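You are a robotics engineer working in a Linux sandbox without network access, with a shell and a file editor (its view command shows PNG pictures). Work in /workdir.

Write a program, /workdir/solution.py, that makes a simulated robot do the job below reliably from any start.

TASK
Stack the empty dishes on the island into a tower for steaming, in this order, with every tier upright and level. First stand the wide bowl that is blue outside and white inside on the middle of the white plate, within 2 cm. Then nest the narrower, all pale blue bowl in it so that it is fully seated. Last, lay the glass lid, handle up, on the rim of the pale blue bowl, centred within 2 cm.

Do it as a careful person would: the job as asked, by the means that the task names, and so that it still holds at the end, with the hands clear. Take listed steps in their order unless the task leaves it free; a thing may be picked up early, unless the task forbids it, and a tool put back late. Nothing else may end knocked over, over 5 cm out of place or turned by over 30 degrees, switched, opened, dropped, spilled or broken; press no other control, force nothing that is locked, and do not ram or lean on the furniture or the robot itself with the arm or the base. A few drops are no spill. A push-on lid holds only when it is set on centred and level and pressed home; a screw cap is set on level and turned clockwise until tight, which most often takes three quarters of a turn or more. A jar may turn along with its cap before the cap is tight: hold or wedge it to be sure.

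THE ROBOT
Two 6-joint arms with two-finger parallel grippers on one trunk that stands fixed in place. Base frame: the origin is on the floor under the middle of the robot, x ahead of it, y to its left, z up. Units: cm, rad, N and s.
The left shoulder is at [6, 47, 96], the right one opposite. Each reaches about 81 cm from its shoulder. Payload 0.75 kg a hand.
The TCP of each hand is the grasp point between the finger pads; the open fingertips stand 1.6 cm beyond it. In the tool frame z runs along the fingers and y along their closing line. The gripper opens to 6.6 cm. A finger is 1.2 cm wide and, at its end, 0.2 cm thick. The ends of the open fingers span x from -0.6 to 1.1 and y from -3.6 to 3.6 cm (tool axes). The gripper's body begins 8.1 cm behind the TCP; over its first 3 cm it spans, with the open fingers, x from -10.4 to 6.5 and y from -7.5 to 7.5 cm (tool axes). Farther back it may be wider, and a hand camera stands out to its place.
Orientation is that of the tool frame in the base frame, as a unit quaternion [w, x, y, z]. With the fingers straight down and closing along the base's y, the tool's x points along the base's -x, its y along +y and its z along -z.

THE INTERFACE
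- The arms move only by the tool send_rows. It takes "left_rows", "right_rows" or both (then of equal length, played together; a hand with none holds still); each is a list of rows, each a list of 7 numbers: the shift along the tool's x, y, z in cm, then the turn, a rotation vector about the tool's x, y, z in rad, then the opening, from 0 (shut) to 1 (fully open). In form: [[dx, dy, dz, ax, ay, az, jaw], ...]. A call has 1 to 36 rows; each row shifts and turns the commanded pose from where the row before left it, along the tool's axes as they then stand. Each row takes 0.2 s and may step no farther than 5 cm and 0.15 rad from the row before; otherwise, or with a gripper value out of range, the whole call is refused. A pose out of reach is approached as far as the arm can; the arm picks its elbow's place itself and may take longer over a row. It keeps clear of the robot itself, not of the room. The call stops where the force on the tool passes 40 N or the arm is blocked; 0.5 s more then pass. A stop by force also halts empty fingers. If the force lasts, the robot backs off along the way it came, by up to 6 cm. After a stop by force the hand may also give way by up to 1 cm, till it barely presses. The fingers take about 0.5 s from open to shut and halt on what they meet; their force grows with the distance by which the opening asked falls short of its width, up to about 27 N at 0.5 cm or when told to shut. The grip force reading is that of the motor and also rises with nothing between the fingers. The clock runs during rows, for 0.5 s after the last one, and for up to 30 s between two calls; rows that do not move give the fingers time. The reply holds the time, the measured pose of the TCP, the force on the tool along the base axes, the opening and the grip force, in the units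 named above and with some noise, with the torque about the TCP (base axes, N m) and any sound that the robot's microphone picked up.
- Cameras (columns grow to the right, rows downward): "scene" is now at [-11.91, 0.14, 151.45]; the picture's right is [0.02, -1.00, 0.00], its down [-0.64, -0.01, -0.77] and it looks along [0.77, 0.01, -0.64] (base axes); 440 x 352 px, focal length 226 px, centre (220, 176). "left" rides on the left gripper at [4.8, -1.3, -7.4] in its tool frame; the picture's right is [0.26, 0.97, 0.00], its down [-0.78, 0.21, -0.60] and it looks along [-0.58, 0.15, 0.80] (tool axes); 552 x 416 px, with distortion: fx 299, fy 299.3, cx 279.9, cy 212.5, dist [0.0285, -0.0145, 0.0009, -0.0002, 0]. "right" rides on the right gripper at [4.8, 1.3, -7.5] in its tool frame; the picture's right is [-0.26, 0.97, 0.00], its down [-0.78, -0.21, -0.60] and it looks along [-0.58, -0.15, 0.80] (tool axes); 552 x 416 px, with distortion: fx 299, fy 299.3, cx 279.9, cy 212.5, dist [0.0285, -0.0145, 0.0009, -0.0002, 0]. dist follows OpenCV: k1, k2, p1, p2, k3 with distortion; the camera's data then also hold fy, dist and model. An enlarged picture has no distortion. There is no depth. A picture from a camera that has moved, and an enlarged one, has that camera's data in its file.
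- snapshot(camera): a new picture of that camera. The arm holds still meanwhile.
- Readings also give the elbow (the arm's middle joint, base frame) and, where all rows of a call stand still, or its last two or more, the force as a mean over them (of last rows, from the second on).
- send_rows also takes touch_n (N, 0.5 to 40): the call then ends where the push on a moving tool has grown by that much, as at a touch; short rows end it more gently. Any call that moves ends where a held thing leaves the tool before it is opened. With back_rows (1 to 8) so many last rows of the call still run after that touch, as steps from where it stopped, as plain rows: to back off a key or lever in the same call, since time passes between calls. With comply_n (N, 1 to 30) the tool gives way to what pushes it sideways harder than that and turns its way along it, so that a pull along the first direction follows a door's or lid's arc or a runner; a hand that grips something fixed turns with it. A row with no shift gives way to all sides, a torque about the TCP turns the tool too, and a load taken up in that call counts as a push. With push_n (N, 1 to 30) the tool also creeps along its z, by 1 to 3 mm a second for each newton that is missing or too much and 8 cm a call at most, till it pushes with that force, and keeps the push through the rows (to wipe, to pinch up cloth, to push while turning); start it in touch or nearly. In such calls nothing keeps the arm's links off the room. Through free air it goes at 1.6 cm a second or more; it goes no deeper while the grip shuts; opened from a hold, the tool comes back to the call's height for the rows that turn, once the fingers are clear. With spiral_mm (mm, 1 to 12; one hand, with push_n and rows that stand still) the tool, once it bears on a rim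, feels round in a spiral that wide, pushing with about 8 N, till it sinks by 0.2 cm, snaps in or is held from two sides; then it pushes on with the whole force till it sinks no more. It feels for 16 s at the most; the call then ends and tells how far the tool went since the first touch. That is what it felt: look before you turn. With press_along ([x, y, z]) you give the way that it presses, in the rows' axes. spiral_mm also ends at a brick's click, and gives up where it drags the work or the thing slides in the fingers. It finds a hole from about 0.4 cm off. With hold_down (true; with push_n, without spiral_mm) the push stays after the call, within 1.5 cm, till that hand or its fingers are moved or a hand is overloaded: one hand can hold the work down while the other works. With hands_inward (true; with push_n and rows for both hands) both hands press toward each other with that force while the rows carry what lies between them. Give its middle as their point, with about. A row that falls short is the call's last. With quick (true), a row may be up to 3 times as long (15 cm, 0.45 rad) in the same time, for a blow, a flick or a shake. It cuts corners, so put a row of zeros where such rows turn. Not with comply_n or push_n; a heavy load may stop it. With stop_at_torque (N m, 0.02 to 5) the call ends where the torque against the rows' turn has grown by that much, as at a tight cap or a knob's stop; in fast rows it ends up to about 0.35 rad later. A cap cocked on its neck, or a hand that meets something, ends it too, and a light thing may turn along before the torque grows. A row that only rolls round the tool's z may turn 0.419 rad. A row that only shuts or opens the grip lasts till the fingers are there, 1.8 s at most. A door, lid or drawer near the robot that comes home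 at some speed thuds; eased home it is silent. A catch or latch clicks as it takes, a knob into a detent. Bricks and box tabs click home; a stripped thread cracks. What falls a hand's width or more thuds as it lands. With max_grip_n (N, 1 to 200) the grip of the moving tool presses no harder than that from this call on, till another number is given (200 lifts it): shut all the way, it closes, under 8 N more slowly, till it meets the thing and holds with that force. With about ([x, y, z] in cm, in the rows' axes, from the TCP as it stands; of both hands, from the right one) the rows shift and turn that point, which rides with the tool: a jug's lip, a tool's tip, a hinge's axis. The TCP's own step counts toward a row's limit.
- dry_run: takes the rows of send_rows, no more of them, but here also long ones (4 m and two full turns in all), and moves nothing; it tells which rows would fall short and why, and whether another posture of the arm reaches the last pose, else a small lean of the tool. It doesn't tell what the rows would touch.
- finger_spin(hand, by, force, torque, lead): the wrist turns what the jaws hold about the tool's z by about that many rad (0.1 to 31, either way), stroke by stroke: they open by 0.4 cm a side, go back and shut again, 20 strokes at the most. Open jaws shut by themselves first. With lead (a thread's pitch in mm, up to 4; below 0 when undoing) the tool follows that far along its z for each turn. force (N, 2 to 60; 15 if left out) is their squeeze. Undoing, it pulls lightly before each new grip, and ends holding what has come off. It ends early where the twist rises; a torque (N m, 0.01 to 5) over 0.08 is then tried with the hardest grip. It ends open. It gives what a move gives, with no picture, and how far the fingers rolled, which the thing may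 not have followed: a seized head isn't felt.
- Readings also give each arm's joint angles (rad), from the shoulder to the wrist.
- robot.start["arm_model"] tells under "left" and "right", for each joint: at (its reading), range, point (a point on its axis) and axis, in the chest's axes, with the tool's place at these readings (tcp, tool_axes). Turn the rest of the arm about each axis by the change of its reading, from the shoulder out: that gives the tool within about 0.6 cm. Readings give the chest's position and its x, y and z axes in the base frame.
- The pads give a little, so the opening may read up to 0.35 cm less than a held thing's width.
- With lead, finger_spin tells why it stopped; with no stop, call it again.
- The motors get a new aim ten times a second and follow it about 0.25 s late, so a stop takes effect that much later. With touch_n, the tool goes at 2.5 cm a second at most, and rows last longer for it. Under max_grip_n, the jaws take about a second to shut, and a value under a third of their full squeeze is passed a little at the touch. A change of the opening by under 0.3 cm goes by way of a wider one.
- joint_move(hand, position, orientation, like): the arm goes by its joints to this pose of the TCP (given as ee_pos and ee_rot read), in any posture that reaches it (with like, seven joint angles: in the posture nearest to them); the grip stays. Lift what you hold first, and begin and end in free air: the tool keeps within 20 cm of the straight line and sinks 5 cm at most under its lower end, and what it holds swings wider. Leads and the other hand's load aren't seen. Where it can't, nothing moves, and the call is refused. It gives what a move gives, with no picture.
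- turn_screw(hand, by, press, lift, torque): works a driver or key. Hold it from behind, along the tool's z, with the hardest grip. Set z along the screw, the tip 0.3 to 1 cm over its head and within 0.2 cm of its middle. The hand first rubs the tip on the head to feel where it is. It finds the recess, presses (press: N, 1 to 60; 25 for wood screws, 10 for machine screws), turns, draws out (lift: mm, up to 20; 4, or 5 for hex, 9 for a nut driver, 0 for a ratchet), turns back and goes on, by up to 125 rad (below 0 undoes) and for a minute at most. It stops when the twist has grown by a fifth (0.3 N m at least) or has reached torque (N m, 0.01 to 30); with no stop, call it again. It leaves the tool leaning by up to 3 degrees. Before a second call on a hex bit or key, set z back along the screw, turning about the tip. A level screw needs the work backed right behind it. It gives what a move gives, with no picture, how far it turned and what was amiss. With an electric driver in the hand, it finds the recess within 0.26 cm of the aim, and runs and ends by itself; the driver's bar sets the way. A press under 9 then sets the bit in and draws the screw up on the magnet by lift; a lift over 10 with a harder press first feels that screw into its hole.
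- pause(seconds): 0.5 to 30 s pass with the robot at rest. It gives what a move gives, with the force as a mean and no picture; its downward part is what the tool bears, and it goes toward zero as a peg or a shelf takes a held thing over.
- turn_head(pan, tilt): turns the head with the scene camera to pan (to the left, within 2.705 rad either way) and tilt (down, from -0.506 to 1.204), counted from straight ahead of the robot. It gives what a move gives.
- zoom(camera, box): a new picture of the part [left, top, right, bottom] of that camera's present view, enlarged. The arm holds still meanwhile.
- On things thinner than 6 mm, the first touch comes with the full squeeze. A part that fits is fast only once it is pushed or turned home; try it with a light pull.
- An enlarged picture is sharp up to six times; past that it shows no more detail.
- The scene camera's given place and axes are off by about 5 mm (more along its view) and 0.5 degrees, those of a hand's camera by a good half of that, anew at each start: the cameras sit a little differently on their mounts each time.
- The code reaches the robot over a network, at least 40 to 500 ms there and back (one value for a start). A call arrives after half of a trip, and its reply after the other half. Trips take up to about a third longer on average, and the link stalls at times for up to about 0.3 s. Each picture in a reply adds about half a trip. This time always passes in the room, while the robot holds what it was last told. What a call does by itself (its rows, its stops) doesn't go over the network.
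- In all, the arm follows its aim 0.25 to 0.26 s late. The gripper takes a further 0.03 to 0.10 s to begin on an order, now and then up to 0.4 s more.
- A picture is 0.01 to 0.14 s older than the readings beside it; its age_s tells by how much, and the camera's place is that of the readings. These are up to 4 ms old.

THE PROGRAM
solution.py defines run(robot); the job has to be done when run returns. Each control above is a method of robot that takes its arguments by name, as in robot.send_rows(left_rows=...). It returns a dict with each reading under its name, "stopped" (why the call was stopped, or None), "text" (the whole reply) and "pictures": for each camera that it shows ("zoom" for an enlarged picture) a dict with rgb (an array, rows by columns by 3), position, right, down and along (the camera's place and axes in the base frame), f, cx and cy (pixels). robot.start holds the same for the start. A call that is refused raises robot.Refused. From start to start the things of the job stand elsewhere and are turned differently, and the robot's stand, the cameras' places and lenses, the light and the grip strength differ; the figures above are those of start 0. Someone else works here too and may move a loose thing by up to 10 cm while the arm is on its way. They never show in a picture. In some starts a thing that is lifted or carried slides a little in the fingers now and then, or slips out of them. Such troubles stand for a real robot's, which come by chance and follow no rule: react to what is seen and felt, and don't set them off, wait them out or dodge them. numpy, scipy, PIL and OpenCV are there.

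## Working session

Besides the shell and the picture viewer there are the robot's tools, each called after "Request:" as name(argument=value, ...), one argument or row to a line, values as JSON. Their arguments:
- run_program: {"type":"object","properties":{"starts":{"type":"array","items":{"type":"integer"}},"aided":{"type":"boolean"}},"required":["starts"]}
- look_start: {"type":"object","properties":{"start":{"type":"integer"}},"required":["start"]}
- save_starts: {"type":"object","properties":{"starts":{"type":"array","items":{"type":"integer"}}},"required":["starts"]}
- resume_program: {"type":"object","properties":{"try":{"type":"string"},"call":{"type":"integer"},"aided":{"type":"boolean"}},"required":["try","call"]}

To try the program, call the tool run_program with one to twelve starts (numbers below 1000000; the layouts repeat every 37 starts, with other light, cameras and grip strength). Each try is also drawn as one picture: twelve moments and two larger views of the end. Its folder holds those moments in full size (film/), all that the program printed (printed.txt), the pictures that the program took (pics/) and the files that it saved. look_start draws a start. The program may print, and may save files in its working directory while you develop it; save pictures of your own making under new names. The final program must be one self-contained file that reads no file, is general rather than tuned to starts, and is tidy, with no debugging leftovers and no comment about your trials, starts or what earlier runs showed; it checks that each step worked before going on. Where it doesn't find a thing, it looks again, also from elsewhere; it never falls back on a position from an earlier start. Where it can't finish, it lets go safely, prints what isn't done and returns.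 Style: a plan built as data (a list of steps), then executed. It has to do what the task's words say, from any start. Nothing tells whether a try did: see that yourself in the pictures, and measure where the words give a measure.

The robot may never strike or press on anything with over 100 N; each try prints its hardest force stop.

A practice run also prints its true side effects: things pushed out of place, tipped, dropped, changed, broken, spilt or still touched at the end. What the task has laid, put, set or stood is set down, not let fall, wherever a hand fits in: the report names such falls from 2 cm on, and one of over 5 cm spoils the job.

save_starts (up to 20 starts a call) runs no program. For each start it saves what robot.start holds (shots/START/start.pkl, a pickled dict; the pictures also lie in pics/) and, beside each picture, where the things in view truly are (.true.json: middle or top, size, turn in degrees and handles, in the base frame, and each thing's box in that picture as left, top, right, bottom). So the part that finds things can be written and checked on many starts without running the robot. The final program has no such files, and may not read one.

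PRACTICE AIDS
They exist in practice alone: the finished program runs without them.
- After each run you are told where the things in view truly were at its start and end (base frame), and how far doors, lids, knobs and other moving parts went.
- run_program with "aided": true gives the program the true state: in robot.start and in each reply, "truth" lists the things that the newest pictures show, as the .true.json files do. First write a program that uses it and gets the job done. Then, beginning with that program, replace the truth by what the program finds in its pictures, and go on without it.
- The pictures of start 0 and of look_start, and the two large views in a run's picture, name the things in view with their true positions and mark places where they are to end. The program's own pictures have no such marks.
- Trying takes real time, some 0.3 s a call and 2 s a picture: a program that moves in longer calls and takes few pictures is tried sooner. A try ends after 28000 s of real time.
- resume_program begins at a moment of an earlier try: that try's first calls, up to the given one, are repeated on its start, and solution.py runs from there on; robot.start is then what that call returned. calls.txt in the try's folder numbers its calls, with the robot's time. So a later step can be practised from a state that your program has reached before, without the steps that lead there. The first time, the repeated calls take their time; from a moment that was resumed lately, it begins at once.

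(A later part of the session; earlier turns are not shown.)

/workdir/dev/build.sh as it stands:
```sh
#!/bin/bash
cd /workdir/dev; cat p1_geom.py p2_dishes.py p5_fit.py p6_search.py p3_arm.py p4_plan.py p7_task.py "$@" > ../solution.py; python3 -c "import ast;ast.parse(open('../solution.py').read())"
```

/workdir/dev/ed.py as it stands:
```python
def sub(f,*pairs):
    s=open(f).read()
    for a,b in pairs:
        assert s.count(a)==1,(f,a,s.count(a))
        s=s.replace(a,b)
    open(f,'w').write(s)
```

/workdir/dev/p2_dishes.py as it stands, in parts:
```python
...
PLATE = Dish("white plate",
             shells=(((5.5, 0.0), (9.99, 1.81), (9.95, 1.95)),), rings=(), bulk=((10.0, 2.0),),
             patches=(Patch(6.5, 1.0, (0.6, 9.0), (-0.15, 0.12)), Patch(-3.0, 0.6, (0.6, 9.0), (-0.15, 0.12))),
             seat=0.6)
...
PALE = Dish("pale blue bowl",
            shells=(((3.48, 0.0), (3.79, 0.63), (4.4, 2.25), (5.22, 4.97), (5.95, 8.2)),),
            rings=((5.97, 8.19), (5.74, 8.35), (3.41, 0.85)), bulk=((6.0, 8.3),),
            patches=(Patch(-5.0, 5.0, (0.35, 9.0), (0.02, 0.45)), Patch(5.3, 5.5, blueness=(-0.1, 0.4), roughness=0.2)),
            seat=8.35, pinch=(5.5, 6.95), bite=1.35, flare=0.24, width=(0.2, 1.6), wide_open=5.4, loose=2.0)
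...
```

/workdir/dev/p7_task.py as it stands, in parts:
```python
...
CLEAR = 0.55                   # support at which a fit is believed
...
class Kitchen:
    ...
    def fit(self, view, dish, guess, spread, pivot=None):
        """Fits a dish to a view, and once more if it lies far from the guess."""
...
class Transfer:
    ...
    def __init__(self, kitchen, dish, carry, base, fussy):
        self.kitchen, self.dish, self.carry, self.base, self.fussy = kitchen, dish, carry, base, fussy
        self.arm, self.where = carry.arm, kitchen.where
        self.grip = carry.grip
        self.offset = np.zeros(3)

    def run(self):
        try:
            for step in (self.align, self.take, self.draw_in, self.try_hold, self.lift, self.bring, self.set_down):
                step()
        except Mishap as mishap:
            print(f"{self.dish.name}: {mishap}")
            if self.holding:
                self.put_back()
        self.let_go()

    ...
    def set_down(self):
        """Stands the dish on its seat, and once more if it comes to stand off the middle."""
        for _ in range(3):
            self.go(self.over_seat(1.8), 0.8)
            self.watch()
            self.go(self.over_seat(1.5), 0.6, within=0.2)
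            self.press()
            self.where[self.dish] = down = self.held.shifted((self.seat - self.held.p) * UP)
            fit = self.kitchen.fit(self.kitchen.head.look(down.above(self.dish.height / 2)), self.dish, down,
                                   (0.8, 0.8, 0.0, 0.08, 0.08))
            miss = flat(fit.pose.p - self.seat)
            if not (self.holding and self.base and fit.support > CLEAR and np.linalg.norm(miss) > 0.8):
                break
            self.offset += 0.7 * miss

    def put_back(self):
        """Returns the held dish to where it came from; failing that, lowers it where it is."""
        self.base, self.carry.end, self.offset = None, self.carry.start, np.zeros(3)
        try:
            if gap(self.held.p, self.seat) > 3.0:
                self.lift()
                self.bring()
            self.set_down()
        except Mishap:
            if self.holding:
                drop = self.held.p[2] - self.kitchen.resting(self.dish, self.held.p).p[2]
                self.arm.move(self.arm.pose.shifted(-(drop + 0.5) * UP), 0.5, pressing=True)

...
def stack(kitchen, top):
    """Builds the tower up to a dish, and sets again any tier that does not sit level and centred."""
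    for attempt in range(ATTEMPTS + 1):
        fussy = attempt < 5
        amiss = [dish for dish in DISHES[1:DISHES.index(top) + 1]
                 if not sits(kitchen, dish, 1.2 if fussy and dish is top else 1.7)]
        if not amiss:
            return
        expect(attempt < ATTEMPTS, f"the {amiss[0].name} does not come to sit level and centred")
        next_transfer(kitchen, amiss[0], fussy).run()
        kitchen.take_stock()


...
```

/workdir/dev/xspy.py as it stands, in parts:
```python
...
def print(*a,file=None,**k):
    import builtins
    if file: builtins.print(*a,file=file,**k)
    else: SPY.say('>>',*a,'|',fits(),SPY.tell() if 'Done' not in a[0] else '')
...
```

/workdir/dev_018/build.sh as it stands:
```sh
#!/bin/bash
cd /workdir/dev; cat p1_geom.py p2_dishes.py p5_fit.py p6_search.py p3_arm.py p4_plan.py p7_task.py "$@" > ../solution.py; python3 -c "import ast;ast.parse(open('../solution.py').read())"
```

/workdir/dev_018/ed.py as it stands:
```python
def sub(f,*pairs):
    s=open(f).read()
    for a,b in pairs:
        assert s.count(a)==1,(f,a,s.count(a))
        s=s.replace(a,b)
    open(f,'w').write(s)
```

```bash
cd /workdir; sed -n 14,75p runs/032_start100/log.txt | cut -c1-210; cd dev; python3 q.py '032*'
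```

```text
64 60s   try_hold cere w 1.00 true-seat [  3.1 -14.7   3.2] t4 est [  3.77 -14.65   2.93] t4 slid 0.4 | C0.93/241 C0.94/244
65 62s   lift     cere w 1.00 true-seat [  2.6 -14.6   4.9] t1 est [  3.22 -14.62   4.58] t0 slid 0.4 sag 5 | 
67 65s   bring    cere w 1.00 true-seat [-0.8  0.   5.7] t0 est [-0.08  0.13  5.29] t1 | C0.92/238
72 70s   press    cere w 1.00 true-seat [-0.5  0.1 -0. ] t1 est [-0.05 -0.07  1.52] t0 | C0.94/235
73 70s   set_down cere w 1.00 true-seat [-0.5  0.1 -0. ] t1 est [ 0.11  0.19 -0.  ] t1 | C0.93/238
81 82s   let_go   cere w 6.59 true-seat [-0.5  0.1 -0. ] t0 est [ 0.11  0.19 -0.  ] t1 | 
85 82s STOCK side[0.6 0.  0. ] t0/0 cere[0.3 0.2 0. ] t0/0 pale[ 0.5  0.1 -0. ] t0/0 sauc[ 0.4 -0.1  0. ] t0/0 | S1.00/94 C0.95/264 P0.92/255 L0.73/245
87 82s ASIDE [51.  38.  91.4] 7.2749144491239
91 93s   align    cere left cost 6.2 lean 55 bend 0.90>0.72/L45>51 bias [-0.1  0.2  0.2  0.5 -1.   2.5] | C0.95/263 C0.82/183
101 106s   take     cere w 1.47 moved [-0.1  1.   0.1] t2 | C0.93/247 C0.91/235
101 106s   draw_in  cere w 1.47 true-seat [-19.6  -1.8  -0.5] t2 est [-19.76  -2.61  -0.6 ] t0 drawn 1.0 | 
103 108s   SLID try_hold_cere [ 0.4 -0.6  0.3] h 1.2 t 23 w 1.19 since 2.5s
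108 112s   try_hold cere w 1.18 true-seat [-20.1  -0.9   0.6] t23 est [-20.77  -0.7    1.1 ] t23 slid -0.2 | C0.26/264 C0.36/255 C0.27/243 C0.86/161 C0.87/163
111 116s   lift     cere w 1.18 true-seat [-19.5  -1.2   4. ] t0 est [-19.77  -0.97   3.83] t1 slid 0.1 sag 25 | C0.98/201
114 122s   bring    cere w 1.18 true-seat [-0.4  0.5  4.6] t2 est [-0.25  0.71  4.31] t2 | C0.74/86 C0.73/86 S0.96/79
119 128s   press    cere w 1.18 true-seat [0.1 0.  0.1] t1 est [-0.22  0.15  1.61] t0 | C0.81/83
120 128s   set_down cere w 1.18 true-seat [0.1 0.  0.1] t1 est [ 0.15 -0.12 -0.  ] t1 | C0.83/87
128 141s   let_go   cere w 6.58 true-seat [0.2 0.  0. ] t0 est [ 0.15 -0.12 -0.  ] t1 | 
132 141s STOCK side[0.6 0.  0. ] t0/0 cere[ 0.5 -0.   0. ] t0/0 pale[ 0.5  0.1 -0. ] t0/0 sauc[ 0.4 -0.1  0. ] t0/0 | S0.94/84 C0.99/208 P0.91/255 L0.73/245
132 141s >> Done: stand the wide bowl on the plate |  
134 141s ASIDE [44.   8.  91.4] 8.45775209842393
138 150s   align    pale left cost 7.9 lean -55 bend 0.98>0.57/L45>52 bias [-0.4  0.3  0.4  0.8 -1.3  2. ] | P0.81/253 P0.87/263
153 166s   take     pale w 1.52 moved [0.1 0.7 0.6] t16 | P0.89/255 P0.62/218
153 166s   draw_in  pale w 1.52 true-seat [-7.1 20.7 -0.8] t16 est [-6.77 20.78 -1.45] t0 drawn 0.7 | 
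158 171s   try_hold pale w 0.61 true-seat [-6.1 20.   1.7] t17 est [-6.05 20.04  1.6 ] t17 slid 0.0 | P0.85/242 P0.89/241
161 175s   lift     pale w 0.61 true-seat [-9.4 20.9  8.9] t1 est [-9.42 20.99  8.75] t0 slid 0.1 sag 18 | P0.72/248 P0.72/248
163 179s   bring    pale w 0.61 true-seat [-3.3  2.3  8.4] t8 est [-3.49  2.34  8.41] t9 | P0.91/198 C0.96/155
172 190s   press    pale w 0.52 true-seat [ 0.5 -0.1  0.4] t15 est [-0.8   0.83  0.87] t8 | P0.87/165
181 201s   press    pale w 0.51 true-seat [-0.6 -0.2  0.4] t12 est [-2.41  1.42  1.56] t9 | P0.77/168 P0.82/166
182 201s   set_down pale w 0.51 true-seat [-0.6 -0.2  0.4] t12 est [-1.62  1.14 -0.08] t12 | P0.74/167
190 212s   let_go   pale w 6.58 true-seat [-0.1 -0.1  0. ] t0 est [-1.62  1.14 -0.08] t12 | 
194 212s STOCK side[ 0.6 -0.   0. ] t0/0 cere[0.6 0.1 0. ] t0/0 pale[0.3 0.  0. ] t0/0 sauc[ 0.4 -0.1  0. ] t0/0 | S0.93/82 C0.82/129 P0.93/212 L0.73/245
196 212s ASIDE [44.   8.  91.4] 12.919379217759047
200 222s   align    pale left cost 5.3 lean -60 bend 0.79>1.55/L50>38 bias [-0.5  0.2  0.4  0.8 -1.5  2. ] | P0.95/148 P0.92/215
211 235s >> pale blue bowl: it has been moved | P0.81/192 P0.57/156 side[65.   2.9 91.4]t0 cere[64.6  4.6 92. ]t0 pale[64.3   4.5  93.35]t11 sauc[ 74.  -17.1  91.4]t0
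217 245s   let_go   pale w 6.58 true-seat [20.5  -3.4   1.45] t0 est [20.95 -3.56  1.45] t0 | 
221 245s STOCK side[ 0.6 -0.   0. ] t0/0 cere[0.6 0.1 0. ] t0/0 pale[0.3 0.1 0. ] t0/0 sauc[ 0.4 -0.1  0. ] t0/0 | S0.96/83 C0.88/128 P0.92/212 L0.74/245
223 245s ASIDE [45.   0.  91.4] 12.654492773227897
227 254s   align    pale left cost 5.1 lean -55 bend 0.74>1.22/L50>43 bias [-0.5  0.2  0.4  0.8 -1.5  2. ] | P0.93/137 P0.92/221
238 266s >> pale blue bowl: it has been moved | P0.73/211 P0.55/157 side[65.   2.9 91.4]t0 cere[64.6  4.5 92. ]t0 pale[65.3   3.5  93.75]t24 sauc[ 74.  -17.1  91.4]t0
244 276s   let_go   pale w 6.59 true-seat [20.6   3.6   2.45] t32 est [19.84  4.65  1.45] t0 | 
248 276s STOCK side[ 0.6 -0.   0. ] t0/0 cere[0.6 0.1 0. ] t0/0 pale[ 2.  -1.4  0.7] t32/32 sauc[ 0.4 -0.1  0. ] t0/0 | S0.95/83 C0.92/128 P0.60/249 P0.93/265 L0.73/245
250 276s ASIDE [44.   8.  91.4] 9.555664515647129
254 287s   align    pale left cost 2.1 lean -15 bend 0.88>1.08/L50>40 bias [-0.4  0.2  0.4  0.9 -1.4  2. ] | P0.81/159 P0.84/292
267 303s >> pale blue bowl: the fingers have no proper hold of it | P0.87/253 P0.88/217 side[65.   2.9 91.4]t0 cere[64.5  3.4 92.2]t3 pale[65.2   3.1  93.95]t38 sauc[ 74.  -17.1  91.4]t0
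279 318s   press    pale w 2.10 true-seat [-1.93  1.2  -0.58] t36 est [-1.96  1.6   0.89] t33 | P0.72/233 P0.71/234
280 318s   set_down pale w 2.10 true-seat [-1.93  1.2  -0.58] t36 est [-1.44  1.28 -0.71] t34 | P0.78/209
280 318s   put_back pale w 2.10 true-seat [-1.93  1.2  -0.58] t36 est [-1.44  1.28 -0.71] t34 | 
284 323s   STOP let_go_pale stopped in row 4 (left hand): 
286 327s   STOP let_go_pale stopped in row 6 (left hand): 
287 329s   STOP let_go_pale stopped in row 6 (left hand): 
291 337s   let_go   pale w 6.60 true-seat [-3.43  3.2  -0.58] t22 est [-1.44  1.28 -0.71] t34 | 
295 337s STOCK side[0.6 0.1 0. ] t0/0 cere[ 0.7  0.3 -0.3] t5/5 pale[ 1.4 -1.   0.4] t23/22 sauc[ 0.4 -0.1  0. ] t0/0 | S0.92/83 C0.76/156 P0.46/198 P0.91/253 L0.73/245
297 337s ASIDE [44.   8.  91.4] 10.618611122718507
301 346s   align    pale left cost 1.9 lean 25 bend 0.88>1.15/L48>39 bias [-0.4  0.1  0.4  1.  -1.3  1.9] | P0.89/222 P0.87/407
311 361s   take     pale w 1.39 moved [ 0.4 -0.1  0.1] t23 | P0.82/130 P0.84/165
311 361s   draw_in  pale w 1.39 true-seat [20.6  -2.7   2.65] t23 est [20.42 -2.56  2.65] t23 drawn 0.4 | 
314 365s   SLID try_hold_pale [-2.7  1.   0.7] h 1.7 t 7 w 1.39 since 3.9s
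314 365s   STOP try_hold_pale stopped in row 2 (left hand): 
320 369s   try_hold pale w 0.46 true-seat [20.   -1.4   2.95] t8 est [19.34 -1.39  3.66] t8 slid 0.9 | P0.39/204 P0.61/134 P0.58/139 P0.77/127 P0.73/128 P0.77/128
321 372s   lift     pale w 0.46 true-seat [16.8   0.2   9.45] t0 est [16.25  0.33 10.27] t0 slid 0.9 sag 19 | 
327 379s   bring    pale w 0.46 true-seat [-0.2  -0.2  10.25] t0 est [ 0.08 -0.08 10.18] t0 | P0.82/251 P0.84/256 P0.84/257
== 032_start100 529 calls off [0.5, 0.1, 0.5] z [92.0, 92.85, 101.2] t0,0,0,0 grips 12 slides 2 {'let_go_pale': 3, 'try_hold_pale': 1, 'try_hold_sauc': 1, 'bring_sauc': 1}
    29 moved:wide
    138 pale l lean-55 b0.98>0.57/L45>52 set [-0.6, -0.2, 0.4] t12
    211 pale blue bowl: it has been moved | P0.81/192 P0.57/156 side[65. 2.9 91.4]t0 cere[64.6 4.6 92. ]t0 pale[64.3 4.5 93.35]t11 sauc[ 74. -17.1 91.4]t0
    238 pale blue bowl: it has been moved | P0.73/211 P0.55/157 side[65. 2.9 91.4]t0 cere[64.6 4.5 92. ]t0 pale[65.3 3.5 93.75]t24 sauc[ 74. -17.1 91.4]t0
    267 pale blue bowl: the fingers have no proper hold of it | P0.87/253 P0.88/217 side[65. 2.9 91.4]t0 cere[64.5 3.4 92.2]t3 pale[65.2 3.1 93.95]t38 sauc[ 74. -17.1 91.4]t0
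    254 pale l lean-15 b0.88>1.08/L50>40 set [-1.93, 1.2, -0.58] t36
== 032_start101 167 calls off [0.8, 0.2, 0.2] z [92.0, 92.85, 101.2] t0,0,0,0 grips 4 slides 2 
    27 moved:wide
    41 cere r lean5 b0.84>0.87/L40>43 set [-0.4, 0.3, 0.3] t5
    85 pale r lean35 b0.81>1.00/L47>43 set [0.5, 0.1, 0.2] t5
== 032_start102 147 calls off [0.9, 0.0, 0.1] z [92.0, 92.85, 101.2] t0,0,0,0 grips 3 slides 3 
== 032_start103 203 calls off [0.4, 0.1, 0.3] z [92.0, 92.85, 101.2] t0,0,0,0 grips 4 slides 1 
== 032_start104 221 calls off [0.3, 0.1, 0.0] z [92.0, 92.85, 101.2] t0,0,0,0 grips 5 slides 0 
    27 moved:wide
== 032_start105 170 calls off [0.1, 0.1, 0.8] z [92.0, 92.85, 101.2] t0,0,0,0 grips 3 slides 2 
    22 moved:wide
== 032_start26 277 calls off [0.3, 0.1, 0.2] z [92.0, 92.85, 101.2] t0,0,0,0 grips 6 slides 3 
    29 moved:wide
    137 pale l lean-55 b0.93>0.48/L45>53 set [-0.3, 0.2, 0.2] t7
== 032_start63 252 calls off [0.3, 0.1, 0.0] z [92.0, 92.85, 101.2] t0,0,0,0 grips 5 slides 1 
    107 pale l lean-55 b0.97>0.55/L45>52 set [-0.6, 0.3, 0.3] t11
```

```bash
cd /workdir/dev; cat > /tmp/e.py <<'EOF'
from ed import sub
sub('p7_task.py',
('''        except Mishap as mishap:
            print(f"{self.dish.name}: {mishap}")
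''','''        except self.troubles as trouble:
            print(f"{self.dish.name}: {trouble}")
'''),
('''        self.offset = np.zeros(3)

    def run''','''        self.offset = np.zeros(3)
        self.troubles = (Mishap, self.arm.robot.Refused)

    def run'''),
('''        except Mishap:
            if self.holding:''','''        except self.troubles:
            if self.holding:'''),
('''"""Stands the dish on its seat, and once more if it comes to stand off the middle."""''','''"""Stands the dish on its seat, and once more if it comes to stand off the middle; a nested bowl centres itself."""'''),
('''            if not (self.holding and self.base and fit.support > CLEAR and np.linalg.norm(miss) > 0.8):''','''            if not (self.holding and self.base in (PLATE, PALE) and fit.support > CLEAR and np.linalg.norm(miss) > 0.8):'''),
('''1.2 if fussy and dish is top else 1.7''','''1.2 if fussy and dish is top else 1.8'''),
)
EOF
PYTHONPATH=. python3 /tmp/e.py && ./build.sh xspy.py
```

```text
(no output)
```

Request:
run_program(
  starts=[100,106,107,108,109,110,111,112,113,114,115,116],
  aided=true,
)

```text
start 100: the program ran to its end; ended at 701 s after 644 calls; force stops 0; side effects: none; picture: runs/033_start100/film.png
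truly, at the start (base frame, cm): cereal bowl middle [52.5, -18.2, 94.8], turned 65.0 degrees; side plate middle [65.0, 2.9, 92.4], turned -90.0 degrees; pale blue serving bowl middle [58.0, 22.9, 95.6], turned -90.0 degrees; spare bowl top [52.5, -18.2, 92.2], turned 65.0 degrees; saucepan lid middle [74.0, -17.1, 94.3], turned -90.0 degrees; skillet middle [58.3, -57.4, 100.5], turned 100.0 degrees; near burner grate middle [61.8, -57.1, 94.1], turned -90.0 degrees
truly, at the end (base frame, cm): cereal bowl middle [65.5, 2.7, 95.4], turned 117.0 degrees; side plate middle [65.0, 2.9, 92.4], turned -90.0 degrees; pale blue serving bowl middle [54.5, 18.9, 95.6], turned 4.0 degrees; spare bowl top [65.5, 2.7, 92.8], turned 117.0 degrees; saucepan lid middle [74.0, -17.1, 94.3], turned -90.0 degrees; skillet middle [58.3, -57.4, 100.5], turned 101.0 degrees; near burner grate middle [61.8, -57.1, 94.1], turned -90.0 degrees
truly, parts that move: vent key slides from 0 (shut) to 2 (open) mm: -0 at the start, -0 to -0 on the way, -0 at the end; island spoon drawer slides from 0 (shut) to 360 (open) mm: 0 at the start, 0 to 0 on the way, 0 at the end; downdraft vent slides from 0 (shut) to 200 (open) mm: -0 at the start, -0 to -0 on the way, -0 at the end; island utensil drawer slides from 0 (shut) to 360 (open) mm: 0 at the start, 0 to 0 on the way, 0 at the end

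start 106: the program ran to its end; ended at 218 s after 184 calls; force stops 0; side effects: none; picture: runs/033_start106/film.png
truly, at the start (base frame, cm): cereal bowl middle [34.8, -1.3, 94.8], turned -179.0 degrees; side plate middle [54.5, 15.8, 92.4], turned 178.0 degrees; pale blue serving bowl middle [43.0, 34.1, 95.6], turned -90.0 degrees; spare bowl top [34.8, -1.3, 92.2], turned -179.0 degrees; saucepan lid middle [65.2, -12.1, 94.3], turned -109.0 degrees; skillet middle [43.3, -52.4, 100.5], turned 100.0 degrees; near burner grate middle [46.8, -52.1, 94.1], turned -90.0 degrees; vent key middle [33.1, -25.2, 92.0], slid to -0.0 (shut 0.0, open 0.2)
truly, at the end (base frame, cm): cereal bowl middle [54.5, 15.1, 95.4], turned -139.0 degrees; side plate middle [54.5, 15.8, 92.4], turned 178.0 degrees; pale blue serving bowl middle [54.6, 15.1, 97.0], turned 4.0 degrees; spare bowl top [54.5, 15.1, 92.8], turned -139.0 degrees; saucepan lid middle [54.5, 15.2, 104.1], turned 45.0 degrees; skillet middle [43.3, -52.4, 100.5], turned 100.0 degrees; near burner grate middle [46.8, -52.1, 94.1], turned -90.0 degrees; island utensil drawer middle [45.4, 52.0, 75.5], slid to 0.0 (shut 0.0, open 36.0)
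truly, parts that move: vent key slides from 0 (shut) to 2 (open) mm: -0 at the start, -0 to -0 on the way, -0 at the end; island utensil drawer slides from 0 (shut) to 360 (open) mm: 0 at the start, 0 to 0 on the way, 0 at the end; island spoon drawer slides from 0 (shut) to 360 (open) mm: 0 at the start, 0 to 0 on the way, 0 at the end; downdraft vent slides from 0 (shut) to 200 (open) mm: -0 at the start, -0 to -0 on the way, -0 at the end; near left burner knob turns from 0 (shut) to 250 (open) degrees: 0 at the start, 0 to 0 on the way, 0 at the end

start 107: the program ran to its end; ended at 193 s after 143 calls; force stops 0; side effects: none; picture: runs/033_start107/film.png
truly, at the start (base frame, cm): cereal bowl middle [39.0, -23.1, 94.8], turned -90.0 degrees; side plate middle [50.0, -5.1, 92.4], turned -90.0 degrees; pale blue serving bowl middle [43.0, 14.9, 95.6], turned -90.0 degrees; spare bowl top [39.0, -23.1, 92.2], turned -90.0 degrees; saucepan lid middle [64.9, -30.1, 94.3], turned 59.0 degrees; vent key middle [33.1, -45.2, 92.0], slid to -0.0 (shut 0.0, open 0.2)
truly, at the end (base frame, cm): cereal bowl middle [50.2, -5.0, 95.4], turned -169.0 degrees; side plate middle [50.0, -5.1, 92.4], turned -90.0 degrees; pale blue serving bowl middle [50.3, -5.1, 97.0], turned -14.0 degrees; saucepan lid middle [50.8, -5.1, 104.1], turned 35.0 degrees; near burner grate middle [46.8, -72.1, 94.1], turned -90.0 degrees; skillet middle [43.3, -72.4, 100.5], turned 100.0 degrees
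truly, parts that move: vent key slides from 0 (shut) to 2 (open) mm: -0 at the start, -0 to -0 on the way, -0 at the end; island spoon drawer slides from 0 (shut) to 360 (open) mm: 0 at the start, 0 to 0 on the way, 0 at the end; downdraft vent slides from 0 (shut) to 200 (open) mm: -0 at the start, -0 to -0 on the way, -0 at the end; island utensil drawer slides from 0 (shut) to 360 (open) mm: 0 at the start, 0 to 0 on the way, 0 at the end; near left burner knob turns from 0 (shut) to 250 (open) degrees: 0 at the start, 0 to 0 on the way, 0 at the end

start 108: the program ran to its end; ended at 329 s after 355 calls; force stops 0; side effects: serving bowl tipped; picture: runs/033_start108/film.png
truly, at the start (base frame, cm): cereal bowl middle [42.2, -13.0, 94.8], turned -90.0 degrees; side plate middle [53.2, 5.0, 92.4], turned -90.0 degrees; pale blue serving bowl middle [46.2, 25.0, 95.6], turned -90.0 degrees; spare bowl top [42.2, -13.0, 92.2], turned -90.0 degrees; saucepan lid middle [67.8, -20.7, 94.3], turned 150.0 degrees; vent key middle [33.1, -45.2, 92.0], slid to -0.0 (shut 0.0, open 0.2)
truly, at the end (base frame, cm): cereal bowl middle [53.4, 5.3, 95.4], turned -169.0 degrees; side plate middle [53.2, 5.0, 92.4], turned -90.0 degrees; pale blue serving bowl middle [44.3, 23.2, 96.1], turned -70.0 degrees; spare bowl top [53.4, 5.3, 92.8], turned -169.0 degrees; saucepan lid middle [67.8, -20.7, 94.3], turned 150.0 degrees; near burner grate middle [46.8, -72.1, 94.1], turned -90.0 degrees; skillet middle [43.3, -72.4, 100.5], turned 100.0 degrees
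truly, parts that move: vent key slides from 0 (shut) to 2 (open) mm: -0 at the start, -0 to -0 on the way, -0 at the end; island spoon drawer slides from 0 (shut) to 360 (open) mm: 0 at the start, 0 to 0 on the way, 0 at the end; downdraft vent slides from 0 (shut) to 200 (open) mm: -0 at the start, -0 to -0 on the way, -0 at the end; island utensil drawer slides from 0 (shut) to 360 (open) mm: 0 at the start, 0 to 0 on the way, 0 at the end

start 109: the program ran to its end; ended at 277 s after 196 calls; force stops 0; side effects: none; picture: runs/033_start109/film.png
truly, at the start (base frame, cm): cereal bowl middle [31.4, -15.4, 94.8], turned -81.0 degrees; side plate middle [52.9, 9.1, 92.4], turned -91.0 degrees; pale blue serving bowl middle [43.0, 28.4, 95.6], turned -90.0 degrees; spare bowl top [31.4, -15.4, 92.2], turned -81.0 degrees; saucepan lid middle [60.6, -15.9, 94.3], turned 105.0 degrees; vent key middle [33.1, -35.2, 92.0], slid to -0.0 (shut 0.0, open 0.2)
truly, at the end (base frame, cm): cereal bowl middle [52.7, 8.5, 95.4], turned -88.0 degrees; side plate middle [52.9, 9.1, 92.4], turned -91.0 degrees; pale blue serving bowl middle [52.8, 8.4, 97.0], turned 0.0 degrees; spare bowl top [52.7, 8.5, 92.8], turned -88.0 degrees; saucepan lid middle [52.7, 8.4, 104.1], turned -85.0 degrees; skillet middle [43.3, -62.4, 100.5], turned 100.0 degrees; near burner grate middle [46.8, -62.1, 94.1], turned -90.0 degrees
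truly, parts that move: vent key slides from 0 (shut) to 2 (open) mm: -0 at the start, -0 to -0 on the way, -0 at the end; island spoon drawer slides from 0 (shut) to 360 (open) mm: 0 at the start, 0 to 0 on the way, 0 at the end; island utensil drawer slides from 0 (shut) to 360 (open) mm: 0 at the start, 0 to 0 on the way, 0 at the end; downdraft vent slides from 0 (shut) to 200 (open) mm: -0 at the start, -0 to -0 on the way, -0 at the end

start 110: the program ran to its end; ended at 368 s after 252 calls; force stops 0; side effects: none; picture: runs/033_start110/film.png
truly, at the start (base frame, cm): cereal bowl middle [47.3, -10.3, 94.8], turned -3.0 degrees; side plate middle [61.9, 10.0, 92.4], turned -90.0 degrees; pale blue serving bowl middle [54.9, 30.0, 95.6], turned -90.0 degrees; spare bowl top [47.3, -10.3, 92.2], turned -3.0 degrees; saucepan lid middle [72.3, -21.0, 94.3], turned -109.0 degrees
truly, at the end (base frame, cm): cereal bowl middle [62.0, 9.7, 95.4], turned 67.0 degrees; side plate middle [61.9, 10.0, 92.4], turned -90.0 degrees; pale blue serving bowl middle [62.1, 9.7, 97.0], turned -31.0 degrees; spare bowl top [62.0, 9.7, 92.8], turned 67.0 degrees; saucepan lid middle [62.0, 9.6, 104.1], turned 22.0 degrees; vent key middle [48.1, -40.2, 92.0], slid to -0.0 (shut 0.0, open 0.2); skillet middle [58.3, -67.4, 100.5], turned 100.0 degrees; near burner grate middle [61.8, -67.1, 94.1], turned -90.0 degrees
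truly, parts that move: vent key slides from 0 (shut) to 2 (open) mm: -0 at the start, -0 to -0 on the way, -0 at the end; island spoon drawer slides from 0 (shut) to 360 (open) mm: 0 at the start, 0 to 0 on the way, 0 at the end; downdraft vent slides from 0 (shut) to 200 (open) mm: -0 at the start, -0 to -0 on the way, -0 at the end; island utensil drawer slides from 0 (shut) to 360 (open) mm: 0 at the start, 0 to 0 on the way, 0 at the end

start 111: the program ran to its end; ended at 508 s after 403 calls; force stops 0; side effects: none; picture: runs/033_start111/film.png
truly, at the start (base frame, cm): cereal bowl middle [49.1, -24.3, 94.8], turned -117.0 degrees; side plate middle [65.5, 5.0, 92.4], turned -83.0 degrees; pale blue serving bowl middle [58.0, 23.3, 95.6], turned -90.0 degrees; spare bowl top [49.1, -24.3, 92.2], turned -117.0 degrees; saucepan lid middle [73.1, -17.1, 94.3], turned -179.0 degrees
truly, at the end (base frame, cm): cereal bowl middle [65.5, 5.2, 95.4], turned -106.0 degrees; side plate middle [65.5, 5.0, 92.4], turned -83.0 degrees; pale blue serving bowl middle [65.6, 5.3, 97.0], turned 19.0 degrees; spare bowl top [65.5, 5.2, 92.8], turned -106.0 degrees; saucepan lid middle [65.3, 5.2, 104.1], turned -64.0 degrees; vent key middle [48.1, -40.2, 92.0], slid to -0.0 (shut 0.0, open 0.2); skillet middle [58.3, -67.4, 100.5], turned 100.0 degrees; near burner grate middle [61.8, -67.1, 94.1], turned -90.0 degrees
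truly, parts that move: vent key slides from 0 (shut) to 2 (open) mm: -0 at the start, -0 to -0 on the way, -0 at the end; island spoon drawer slides from 0 (shut) to 360 (open) mm: 0 at the start, 0 to 0 on the way, 0 at the end; downdraft vent slides from 0 (shut) to 200 (open) mm: -0 at the start, -0 to -0 on the way, -0 at the end; island utensil drawer slides from 0 (shut) to 360 (open) mm: 0 at the start, 0 to 0 on the way, 0 at the end

start 112: the program ran to its end; ended at 417 s after 313 calls; force stops 3, the hardest at 40 N; side effects: none; picture: runs/033_start112/film.png
truly, at the start (base frame, cm): cereal bowl middle [47.4, -14.6, 94.8], turned -172.0 degrees; side plate middle [66.9, 10.3, 92.4], turned 4.0 degrees; pale blue serving bowl middle [53.0, 28.6, 95.6], turned -90.0 degrees; spare bowl top [47.4, -14.6, 92.2], turned -172.0 degrees; saucepan lid middle [69.0, -11.4, 94.3], turned -90.0 degrees; vent key middle [43.1, -25.2, 92.0], slid to -0.0 (shut 0.0, open 0.2)
truly, at the end (base frame, cm): cereal bowl middle [66.3, 10.4, 95.4], turned -131.0 degrees; side plate middle [66.9, 10.3, 92.4], turned 4.0 degrees; pale blue serving bowl middle [66.3, 10.3, 97.0], turned -15.0 degrees; spare bowl top [66.3, 10.4, 92.8], turned -131.0 degrees; saucepan lid middle [66.3, 10.2, 104.1], turned 60.0 degrees; skillet middle [53.3, -52.4, 100.5], turned 100.0 degrees; near burner grate middle [56.8, -52.1, 94.1], turned -90.0 degrees
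truly, parts that move: vent key slides from 0 (shut) to 2 (open) mm: -0 at the start, -0 to -0 on the way, -0 at the end; island spoon drawer slides from 0 (shut) to 360 (open) mm: 0 at the start, 0 to 0 on the way, 0 at the end; downdraft vent slides from 0 (shut) to 200 (open) mm: -0 at the start, -0 to -0 on the way, -0 at the end; island utensil drawer slides from 0 (shut) to 360 (open) mm: 0 at the start, 0 to 0 on the way, 0 at the end

start 113: the program ran to its end; ended at 169 s after 143 calls; force stops 0; side effects: none; picture: runs/033_start113/film.png
truly, at the start (base frame, cm): cereal bowl middle [37.9, -13.0, 94.8], turned -90.0 degrees; side plate middle [48.9, 5.0, 92.4], turned -90.0 degrees; pale blue serving bowl middle [41.9, 25.0, 95.6], turned -90.0 degrees; spare bowl top [37.9, -13.0, 92.2], turned -90.0 degrees; saucepan lid middle [63.0, -19.4, 94.3], turned -155.0 degrees; vent key middle [38.1, -45.2, 92.0], slid to -0.0 (shut 0.0, open 0.2)
truly, at the end (base frame, cm): cereal bowl middle [48.8, 4.9, 95.4], turned -168.0 degrees; side plate middle [48.9, 5.0, 92.4], turned -90.0 degrees; pale blue serving bowl middle [48.9, 4.8, 97.0], turned -2.0 degrees; spare bowl top [48.8, 4.9, 92.8], turned -168.0 degrees; saucepan lid middle [48.6, 4.8, 104.1], turned -144.0 degrees; near burner grate middle [51.8, -72.1, 94.1], turned -90.0 degrees; skillet middle [48.3, -72.4, 100.5], turned 100.0 degrees
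truly, parts that move: vent key slides from 0 (shut) to 2 (open) mm: -0 at the start, -0 to -0 on the way, -0 at the end; island spoon drawer slides from 0 (shut) to 360 (open) mm: 0 at the start, 0 to 0 on the way, 0 at the end; island utensil drawer slides from 0 (shut) to 360 (open) mm: 0 at the start, 0 to 0 on the way, 0 at the end; downdraft vent slides from 0 (shut) to 200 (open) mm: -0 at the start, -0 to -0 on the way, -0 at the end

start 114: the program ran to its end; ended at 232 s after 198 calls; force stops 0; side effects: none; picture: runs/033_start114/film.png
truly, at the start (base frame, cm): cereal bowl middle [36.6, -15.8, 94.8], turned -179.0 degrees; side plate middle [46.2, 15.0, 92.4], turned -90.0 degrees; pale blue serving bowl middle [39.2, 35.0, 95.6], turned -90.0 degrees; spare bowl top [36.6, -15.8, 92.2], turned -179.0 degrees; saucepan lid middle [64.0, -8.8, 94.3], turned 76.0 degrees; vent key middle [33.1, -35.2, 92.0], slid to -0.0 (shut 0.0, open 0.2); skillet middle [43.3, -62.4, 100.5], turned 100.0 degrees; near burner grate middle [46.8, -62.1, 94.1], turned -90.0 degrees
truly, at the end (base frame, cm): cereal bowl middle [46.2, 14.7, 95.4], turned 165.0 degrees; side plate middle [46.2, 15.0, 92.4], turned -90.0 degrees; pale blue serving bowl middle [46.3, 14.6, 97.0], turned -19.0 degrees; spare bowl top [46.2, 14.7, 92.8], turned 165.0 degrees; saucepan lid middle [46.6, 14.6, 104.1], turned -137.0 degrees; skillet middle [43.3, -62.4, 100.5], turned 100.0 degrees; near burner grate middle [46.8, -62.1, 94.1], turned -90.0 degrees
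truly, parts that move: vent key slides from 0 (shut) to 2 (open) mm: -0 at the start, -0 to -0 on the way, -0 at the end; island spoon drawer slides from 0 (shut) to 360 (open) mm: 0 at the start, 0 to 0 on the way, 0 at the end; downdraft vent slides from 0 (shut) to 200 (open) mm: -0 at the start, -0 to -0 on the way, -0 at the end; island utensil drawer slides from 0 (shut) to 360 (open) mm: 0 at the start, 0 to 0 on the way, 0 at the end

start 115: the program ran to its end; ended at 188 s after 143 calls; force stops 0; side effects: none; picture: runs/033_start115/film.png
truly, at the start (base frame, cm): cereal bowl middle [32.0, -19.0, 94.8], turned -172.0 degrees; side plate middle [43.5, 5.0, 92.4], turned -90.0 degrees; pale blue serving bowl middle [36.5, 25.0, 95.6], turned -90.0 degrees; spare bowl top [32.0, -19.0, 92.2], turned -172.0 degrees; saucepan lid middle [52.5, -15.0, 94.3], turned -90.0 degrees; vent key middle [33.1, -45.2, 92.0], slid to -0.0 (shut 0.0, open 0.2)
truly, at the end (base frame, cm): cereal bowl middle [43.9, 5.4, 95.4], turned 111.0 degrees; side plate middle [43.5, 5.0, 92.4], turned -90.0 degrees; pale blue serving bowl middle [44.0, 5.3, 97.0], turned -28.0 degrees; spare bowl top [43.9, 5.4, 92.8], turned 111.0 degrees; saucepan lid middle [44.0, 5.3, 104.1], turned -144.0 degrees; near burner grate middle [46.8, -72.1, 94.1], turned -90.0 degrees; skillet middle [43.3, -72.4, 100.5], turned 100.0 degrees; wooden spoon middle [65.4, 62.0, 92.2], turned -5.0 degrees; serving spoon middle [65.5, 55.0, 92.5], turned -10.0 degrees
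truly, parts that move: vent key slides from 0 (shut) to 2 (open) mm: -0 at the start, -0 to -0 on the way, -0 at the end; island spoon drawer slides from 0 (shut) to 360 (open) mm: 0 at the start, 0 to 0 on the way, 0 at the end; downdraft vent slides from 0 (shut) to 200 (open) mm: -0 at the start, -0 to -0 on the way, -0 at the end; island utensil drawer slides from 0 (shut) to 360 (open) mm: 0 at the start, 0 to 0 on the way, 0 at the end

start 116: the program ran to its end; ended at 181 s after 149 calls; force stops 0; side effects: none; picture: runs/033_start116/film.png
truly, at the start (base frame, cm): cereal bowl middle [34.1, -19.2, 94.8], turned -90.0 degrees; side plate middle [43.9, 10.0, 92.4], turned -90.0 degrees; pale blue serving bowl middle [36.9, 30.0, 95.6], turned -90.0 degrees; spare bowl top [34.1, -19.2, 92.2], turned -90.0 degrees; saucepan lid middle [58.9, -17.0, 94.3], turned 88.0 degrees; vent key middle [33.1, -40.2, 92.0], slid to -0.0 (shut 0.0, open 0.2)
truly, at the end (base frame, cm): cereal bowl middle [43.9, 10.4, 95.4], turned -157.0 degrees; side plate middle [43.9, 10.0, 92.4], turned -90.0 degrees; pale blue serving bowl middle [44.0, 10.4, 97.0], turned -20.0 degrees; spare bowl top [43.9, 10.4, 92.8], turned -157.0 degrees; saucepan lid middle [43.4, 10.5, 104.1], turned 79.0 degrees; near burner grate middle [46.8, -67.1, 94.1], turned -90.0 degrees; skillet middle [43.3, -67.4, 100.5], turned 100.0 degrees
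truly, parts that move: vent key slides from 0 (shut) to 2 (open) mm: -0 at the start, -0 to -0 on the way, -0 at the end; island spoon drawer slides from 0 (shut) to 360 (open) mm: 0 at the start, 0 to 0 on the way, 0 at the end; downdraft vent slides from 0 (shut) to 200 (open) mm: -0 at the start, -0 to -0 on the way, -0 at the end; island utensil drawer slides from 0 (shut) to 360 (open) mm: 0 at the start, 0 to 0 on the way, 0 at the end
```

```bash
cd /workdir/dev; python3 q.py '033*' | cut -c1-260
```

```text
== 033_start100 644 calls off [0.5, 19.6, 40.9] z [92.0, 91.45, 91.4] t0,0,0,0 grips 13 slides 0 
    115 pale blue bowl: it has been moved | P0.82/257 side[65. 2.9 91.4]t0 cere[65.5 2.7 92. ]t0 pale[54.8 20. 91.45]t0 sauc[ 74. -17.1 91.4]t0
    150 pale blue bowl: the fingers have no proper hold of it | P0.82/272 P0.77/245 side[65. 2.9 91.4]t0 cere[65.5 2.7 92. ]t0 pale[52.4 17.4 92.25]t23 sauc[ 74. -17.1 91.4]t0
    194 pale blue bowl: the fingers have no proper hold of it | P0.84/275 P0.72/247 side[65. 2.9 91.4]t0 cere[65.5 2.7 92. ]t0 pale[52.4 17.6 92.35]t27 sauc[ 74. -17.1 91.4]t0
    240 pale blue bowl: the fingers have no proper hold of it | P0.82/279 P0.75/246 side[65. 2.9 91.4]t0 cere[65.5 2.7 92. ]t0 pale[53. 18. 92.35]t26 sauc[ 74. -17.1 91.4]t0
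    284 pale blue bowl: the fingers have no proper hold of it | P0.83/266 P0.77/244 side[65. 2.9 91.4]t0 cere[65.5 2.7 92. ]t0 pale[53.1 17.6 92.35]t31 sauc[ 74. -17.1 91.4]t0
    338 pale blue bowl: its place is out of reach | side[65. 2.9 91.4]t0 cere[65.5 2.7 92. ]t0 pale[ 50.2 19.2 101.55]t1 sauc[ 74. -17.1 91.4]t0
    382 pale blue bowl: the fingers have no proper hold of it | P0.91/275 P0.74/239 side[65. 2.9 91.4]t0 cere[65.5 2.7 92. ]t0 pale[53.5 17.9 92.25]t22 sauc[ 74. -17.1 91.4]t0
    427 pale blue bowl: the fingers have no proper hold of it | P0.92/275 P0.78/240 side[65. 2.9 91.4]t0 cere[65.5 2.7 92. ]t0 pale[53.9 18.2 92.35]t25 sauc[ 74. -17.1 91.4]t0
    472 pale blue bowl: the fingers have no proper hold of it | P0.94/275 P0.80/240 side[65. 2.9 91.4]t0 cere[65.5 2.7 92. ]t0 pale[53.9 18.4 92.35]t27 sauc[ 74. -17.1 91.4]t0
    524 pale blue bowl: its place is out of reach | side[65. 2.9 91.4]t0 cere[65.5 2.7 92. ]t0 pale[ 51.6 18.6 101.65]t1 sauc[ 74. -17.1 91.4]t0
    573 pale blue bowl: its place is out of reach | side[65. 2.9 91.4]t0 cere[65.5 2.7 92. ]t0 pale[ 51.9 20. 101.85]t0 sauc[ 74. -17.1 91.4]t0
    624 pale blue bowl: its place is out of reach | side[65. 2.9 91.4]t0 cere[65.5 2.7 92. ]t0 pale[ 52.4 19.7 101.65]t0 sauc[ 74. -17.1 91.4]t0
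    644 Stopped: the pale blue bowl does not come to sit level and centred. Not done: nest the pale bowl in the wide bowl, lay the lid on the pale bowl. | side[65. 2.9 91.4]t0 cere[65.5 2.7 92. ]t0 pale[54.5 18.9 91.45]t0 sauc[ 74. -17.1 91.4]t0
== 033_start106 184 calls off [0.7, 0.1, 0.1] z [92.0, 92.85, 101.2] t0,0,0,0 grips 4 slides 0 
    22 cere l lean-5 b0.83>0.92/L43>42 set [-0.4, -0.1, 0.4] t8
== 033_start107 143 calls off [0.2, 0.1, 0.5] z [92.0, 92.85, 101.2] t0,0,0,0 grips 3 slides 1 
== 033_start108 355 calls off [0.4, 20.1, 49.8] z [92.0, 91.95, 91.4] t0,0,74,0 grips 2 slides 1 {'let_go_pale': 1}
    79 pale blue bowl: it slipped out of the fingers | side[53.2 5. 91.4]t0 cere[53.4 5.3 92. ]t0 pale[44.6 24.1 91.95]t74 sauc[ 67.8 -20.7 91.4]t0
    108 pale blue bowl: the hand's camera does not see it | P0.65/352 P0.24/292 P0.70/352 P0.23/267 P0.69/352 P0.32/265 side[53.2 5. 91.4]t0 cere[53.4 5.3 92. ]t0 pale[44.3 23.2 91.95]t74 sauc[ 67.8 -20.7 91.4]t0
    132 pale blue bowl: the hand's camera does not see it | P0.66/348 P0.30/319 P0.64/348 P0.26/274 P0.64/348 P0.27/262 side[53.2 5. 91.4]t0 cere[53.4 5.3 92. ]t0 pale[44.3 23.2 91.95]t74 sauc[ 67.8 -20.7 91.4]t0
    155 pale blue bowl: the hand's camera does not see it | P0.69/353 P0.26/285 P0.69/353 P0.33/264 P0.71/353 P0.31/267 side[53.2 5. 91.4]t0 cere[53.4 5.3 92. ]t0 pale[44.3 23.2 91.95]t74 sauc[ 67.8 -20.7 91.4]t0
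    179 pale blue bowl: the hand's camera does not see it | P0.66/355 P0.22/290 P0.70/355 P0.29/263 P0.71/355 P0.29/277 side[53.2 5. 91.4]t0 cere[53.4 5.3 92. ]t0 pale[44.3 23.2 91.95]t74 sauc[ 67.8 -20.7 91.4]t0
    203 pale blue bowl: the hand's camera does not see it | P0.66/354 P0.22/289 P0.70/354 P0.29/277 P0.71/354 P0.27/267 side[53.2 5. 91.4]t0 cere[53.4 5.3 92. ]t0 pale[44.3 23.2 91.95]t74 sauc[ 67.8 -20.7 91.4]t0
    227 pale blue bowl: the hand's camera does not see it | P0.65/347 P0.35/301 P0.63/347 P0.29/272 P0.65/347 P0.27/256 side[53.2 5. 91.4]t0 cere[53.4 5.3 92. ]t0 pale[44.3 23.2 91.95]t74 sauc[ 67.8 -20.7 91.4]t0
    250 pale blue bowl: the hand's camera does not see it | P0.69/356 P0.26/296 P0.71/356 P0.28/262 P0.70/355 P0.32/268 side[53.2 5. 91.4]t0 cere[53.4 5.3 92. ]t0 pale[44.3 23.2 91.95]t74 sauc[ 67.8 -20.7 91.4]t0
    274 pale blue bowl: the hand's camera does not see it | P0.64/347 P0.37/291 P0.65/347 P0.30/276 P0.64/347 P0.26/246 side[53.2 5. 91.4]t0 cere[53.4 5.3 92. ]t0 pale[44.3 23.2 91.95]t74 sauc[ 67.8 -20.7 91.4]t0
    297 pale blue bowl: the hand's camera does not see it | P0.65/352 P0.27/297 P0.70/352 P0.34/257 P0.69/352 P0.33/268 side[53.2 5. 91.4]t0 cere[53.4 5.3 92. ]t0 pale[44.3 23.2 91.95]t74 sauc[ 67.8 -20.7 91.4]t0
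    321 pale blue bowl: the hand's camera does not see it | P0.65/355 P0.23/298 P0.71/356 P0.28/255 P0.70/355 P0.31/270 side[53.2 5. 91.4]t0 cere[53.4 5.3 92. ]t0 pale[44.3 23.2 91.95]t74 sauc[ 67.8 -20.7 91.4]t0
    345 pale blue bowl: the hand's camera does not see it | P0.65/356 P0.28/292 P0.70/356 P0.36/247 P0.71/356 P0.32/263 side[53.2 5. 91.4]t0 cere[53.4 5.3 92. ]t0 pale[44.3 23.2 91.95]t74 sauc[ 67.8 -20.7 91.4]t0
    355 Stopped: the pale blue bowl does not come to sit level and centred. Not done: nest the pale bowl in the wide bowl, lay the lid on the pale bowl. | side[53.2 5. 91.4]t0 cere[53.4 5.3 92. ]t0 pale[44.3 23.2 91.95]t74 sauc[ 67.8 -20.7 91.4]t0
== 033_start109 196 calls off [0.6, 0.1, 0.1] z [92.0, 92.85, 101.2] t0,0,0,0 grips 4 slides 1 
    101 moved:glas
== 033_start110 252 calls off [0.3, 0.1, 0.1] z [92.0, 92.85, 101.2] t0,0,0,0 grips 5 slides 4 
    22 moved:wide
== 033_start111 403 calls off [0.2, 0.1, 0.3] z [92.0, 92.85, 101.2] t0,0,0,0 grips 9 slides 3 {'lift_pale': 1, 'try_hold_sauc': 1, 'lift_sauc': 1}
    41 wide blue and white bowl: it has slid in the fingers | C0.93/230 C0.92/230 side[65.5 5. 91.4]t0 cere[ 48.6 -24.2 93.6]t3 pale[58. 23.3 91.45]t0 sauc[ 73.1 -17.1 91.4]t0
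    167 pale blue bowl: it slipped out of the fingers | side[65.5 5. 91.4]t0 cere[65.8 4.4 92. ]t0 pale[62.9 24.6 91.45]t0 sauc[ 73.1 -17.1 91.4]t0
    184 pale l lean-55 b0.89>0.62/L47>51 set [0.6, -0.1, 0.4] t15
    235 moved:glas
    273 glass lid: it has slid in the fingers | L0.41/175 L0.74/179 L0.80/204 L0.78/203 side[65.5 5. 91.4]t0 cere[65.5 5.2 92. ]t0 pale[65.6 5.3 92.85]t0 sauc[ 72.7 -22.6 91.4]t0
    347 OUT lift_sauc [ 1.9 -0.2 1.7] h -0.0 t 0 w 0.0 since 4.6s
    347 glass lid: it slipped out of the fingers | side[65.5 5. 91.4]t0 cere[65.5 5.2 92. ]t0 pale[65.6 5.3 92.85]t0 sauc[47.3 -8.6 91.4]t0
== 033_start112 313 calls off [0.6, 0.1, 0.1] z [92.0, 92.85, 101.2] t0,0,0,0 grips 6 slides 3 {'set_down_pale': 3}
    67 moved:wide
    204 glass lid: it has slid in the fingers | L0.69/166 L0.72/163 L0.69/165 L0.70/164 side[66.9 10.3 91.4]t0 cere[66.3 10.4 92. ]t0 pale[66.3 10.3 92.85]t0 sauc[ 67.6 -11.9 95.2]t2
== 033_start113 143 calls off [0.1, 0.1, 0.3] z [92.0, 92.85, 101.2] t0,0,0,0 grips 3 slides 1 
== 033_start114 198 calls off [0.3, 0.1, 0.3] z [92.0, 92.85, 101.2] t0,0,0,0 grips 4 slides 4 
== 033_start115 143 calls off [0.6, 0.1, 0.0] z [92.0, 92.85, 101.2] t0,0,0,0 grips 3 slides 3 
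== 033_start116 149 calls off [0.4, 0.1, 0.6] z [92.0, 92.85, 101.2] t0,0,0,0 grips 3 slides 3 
```

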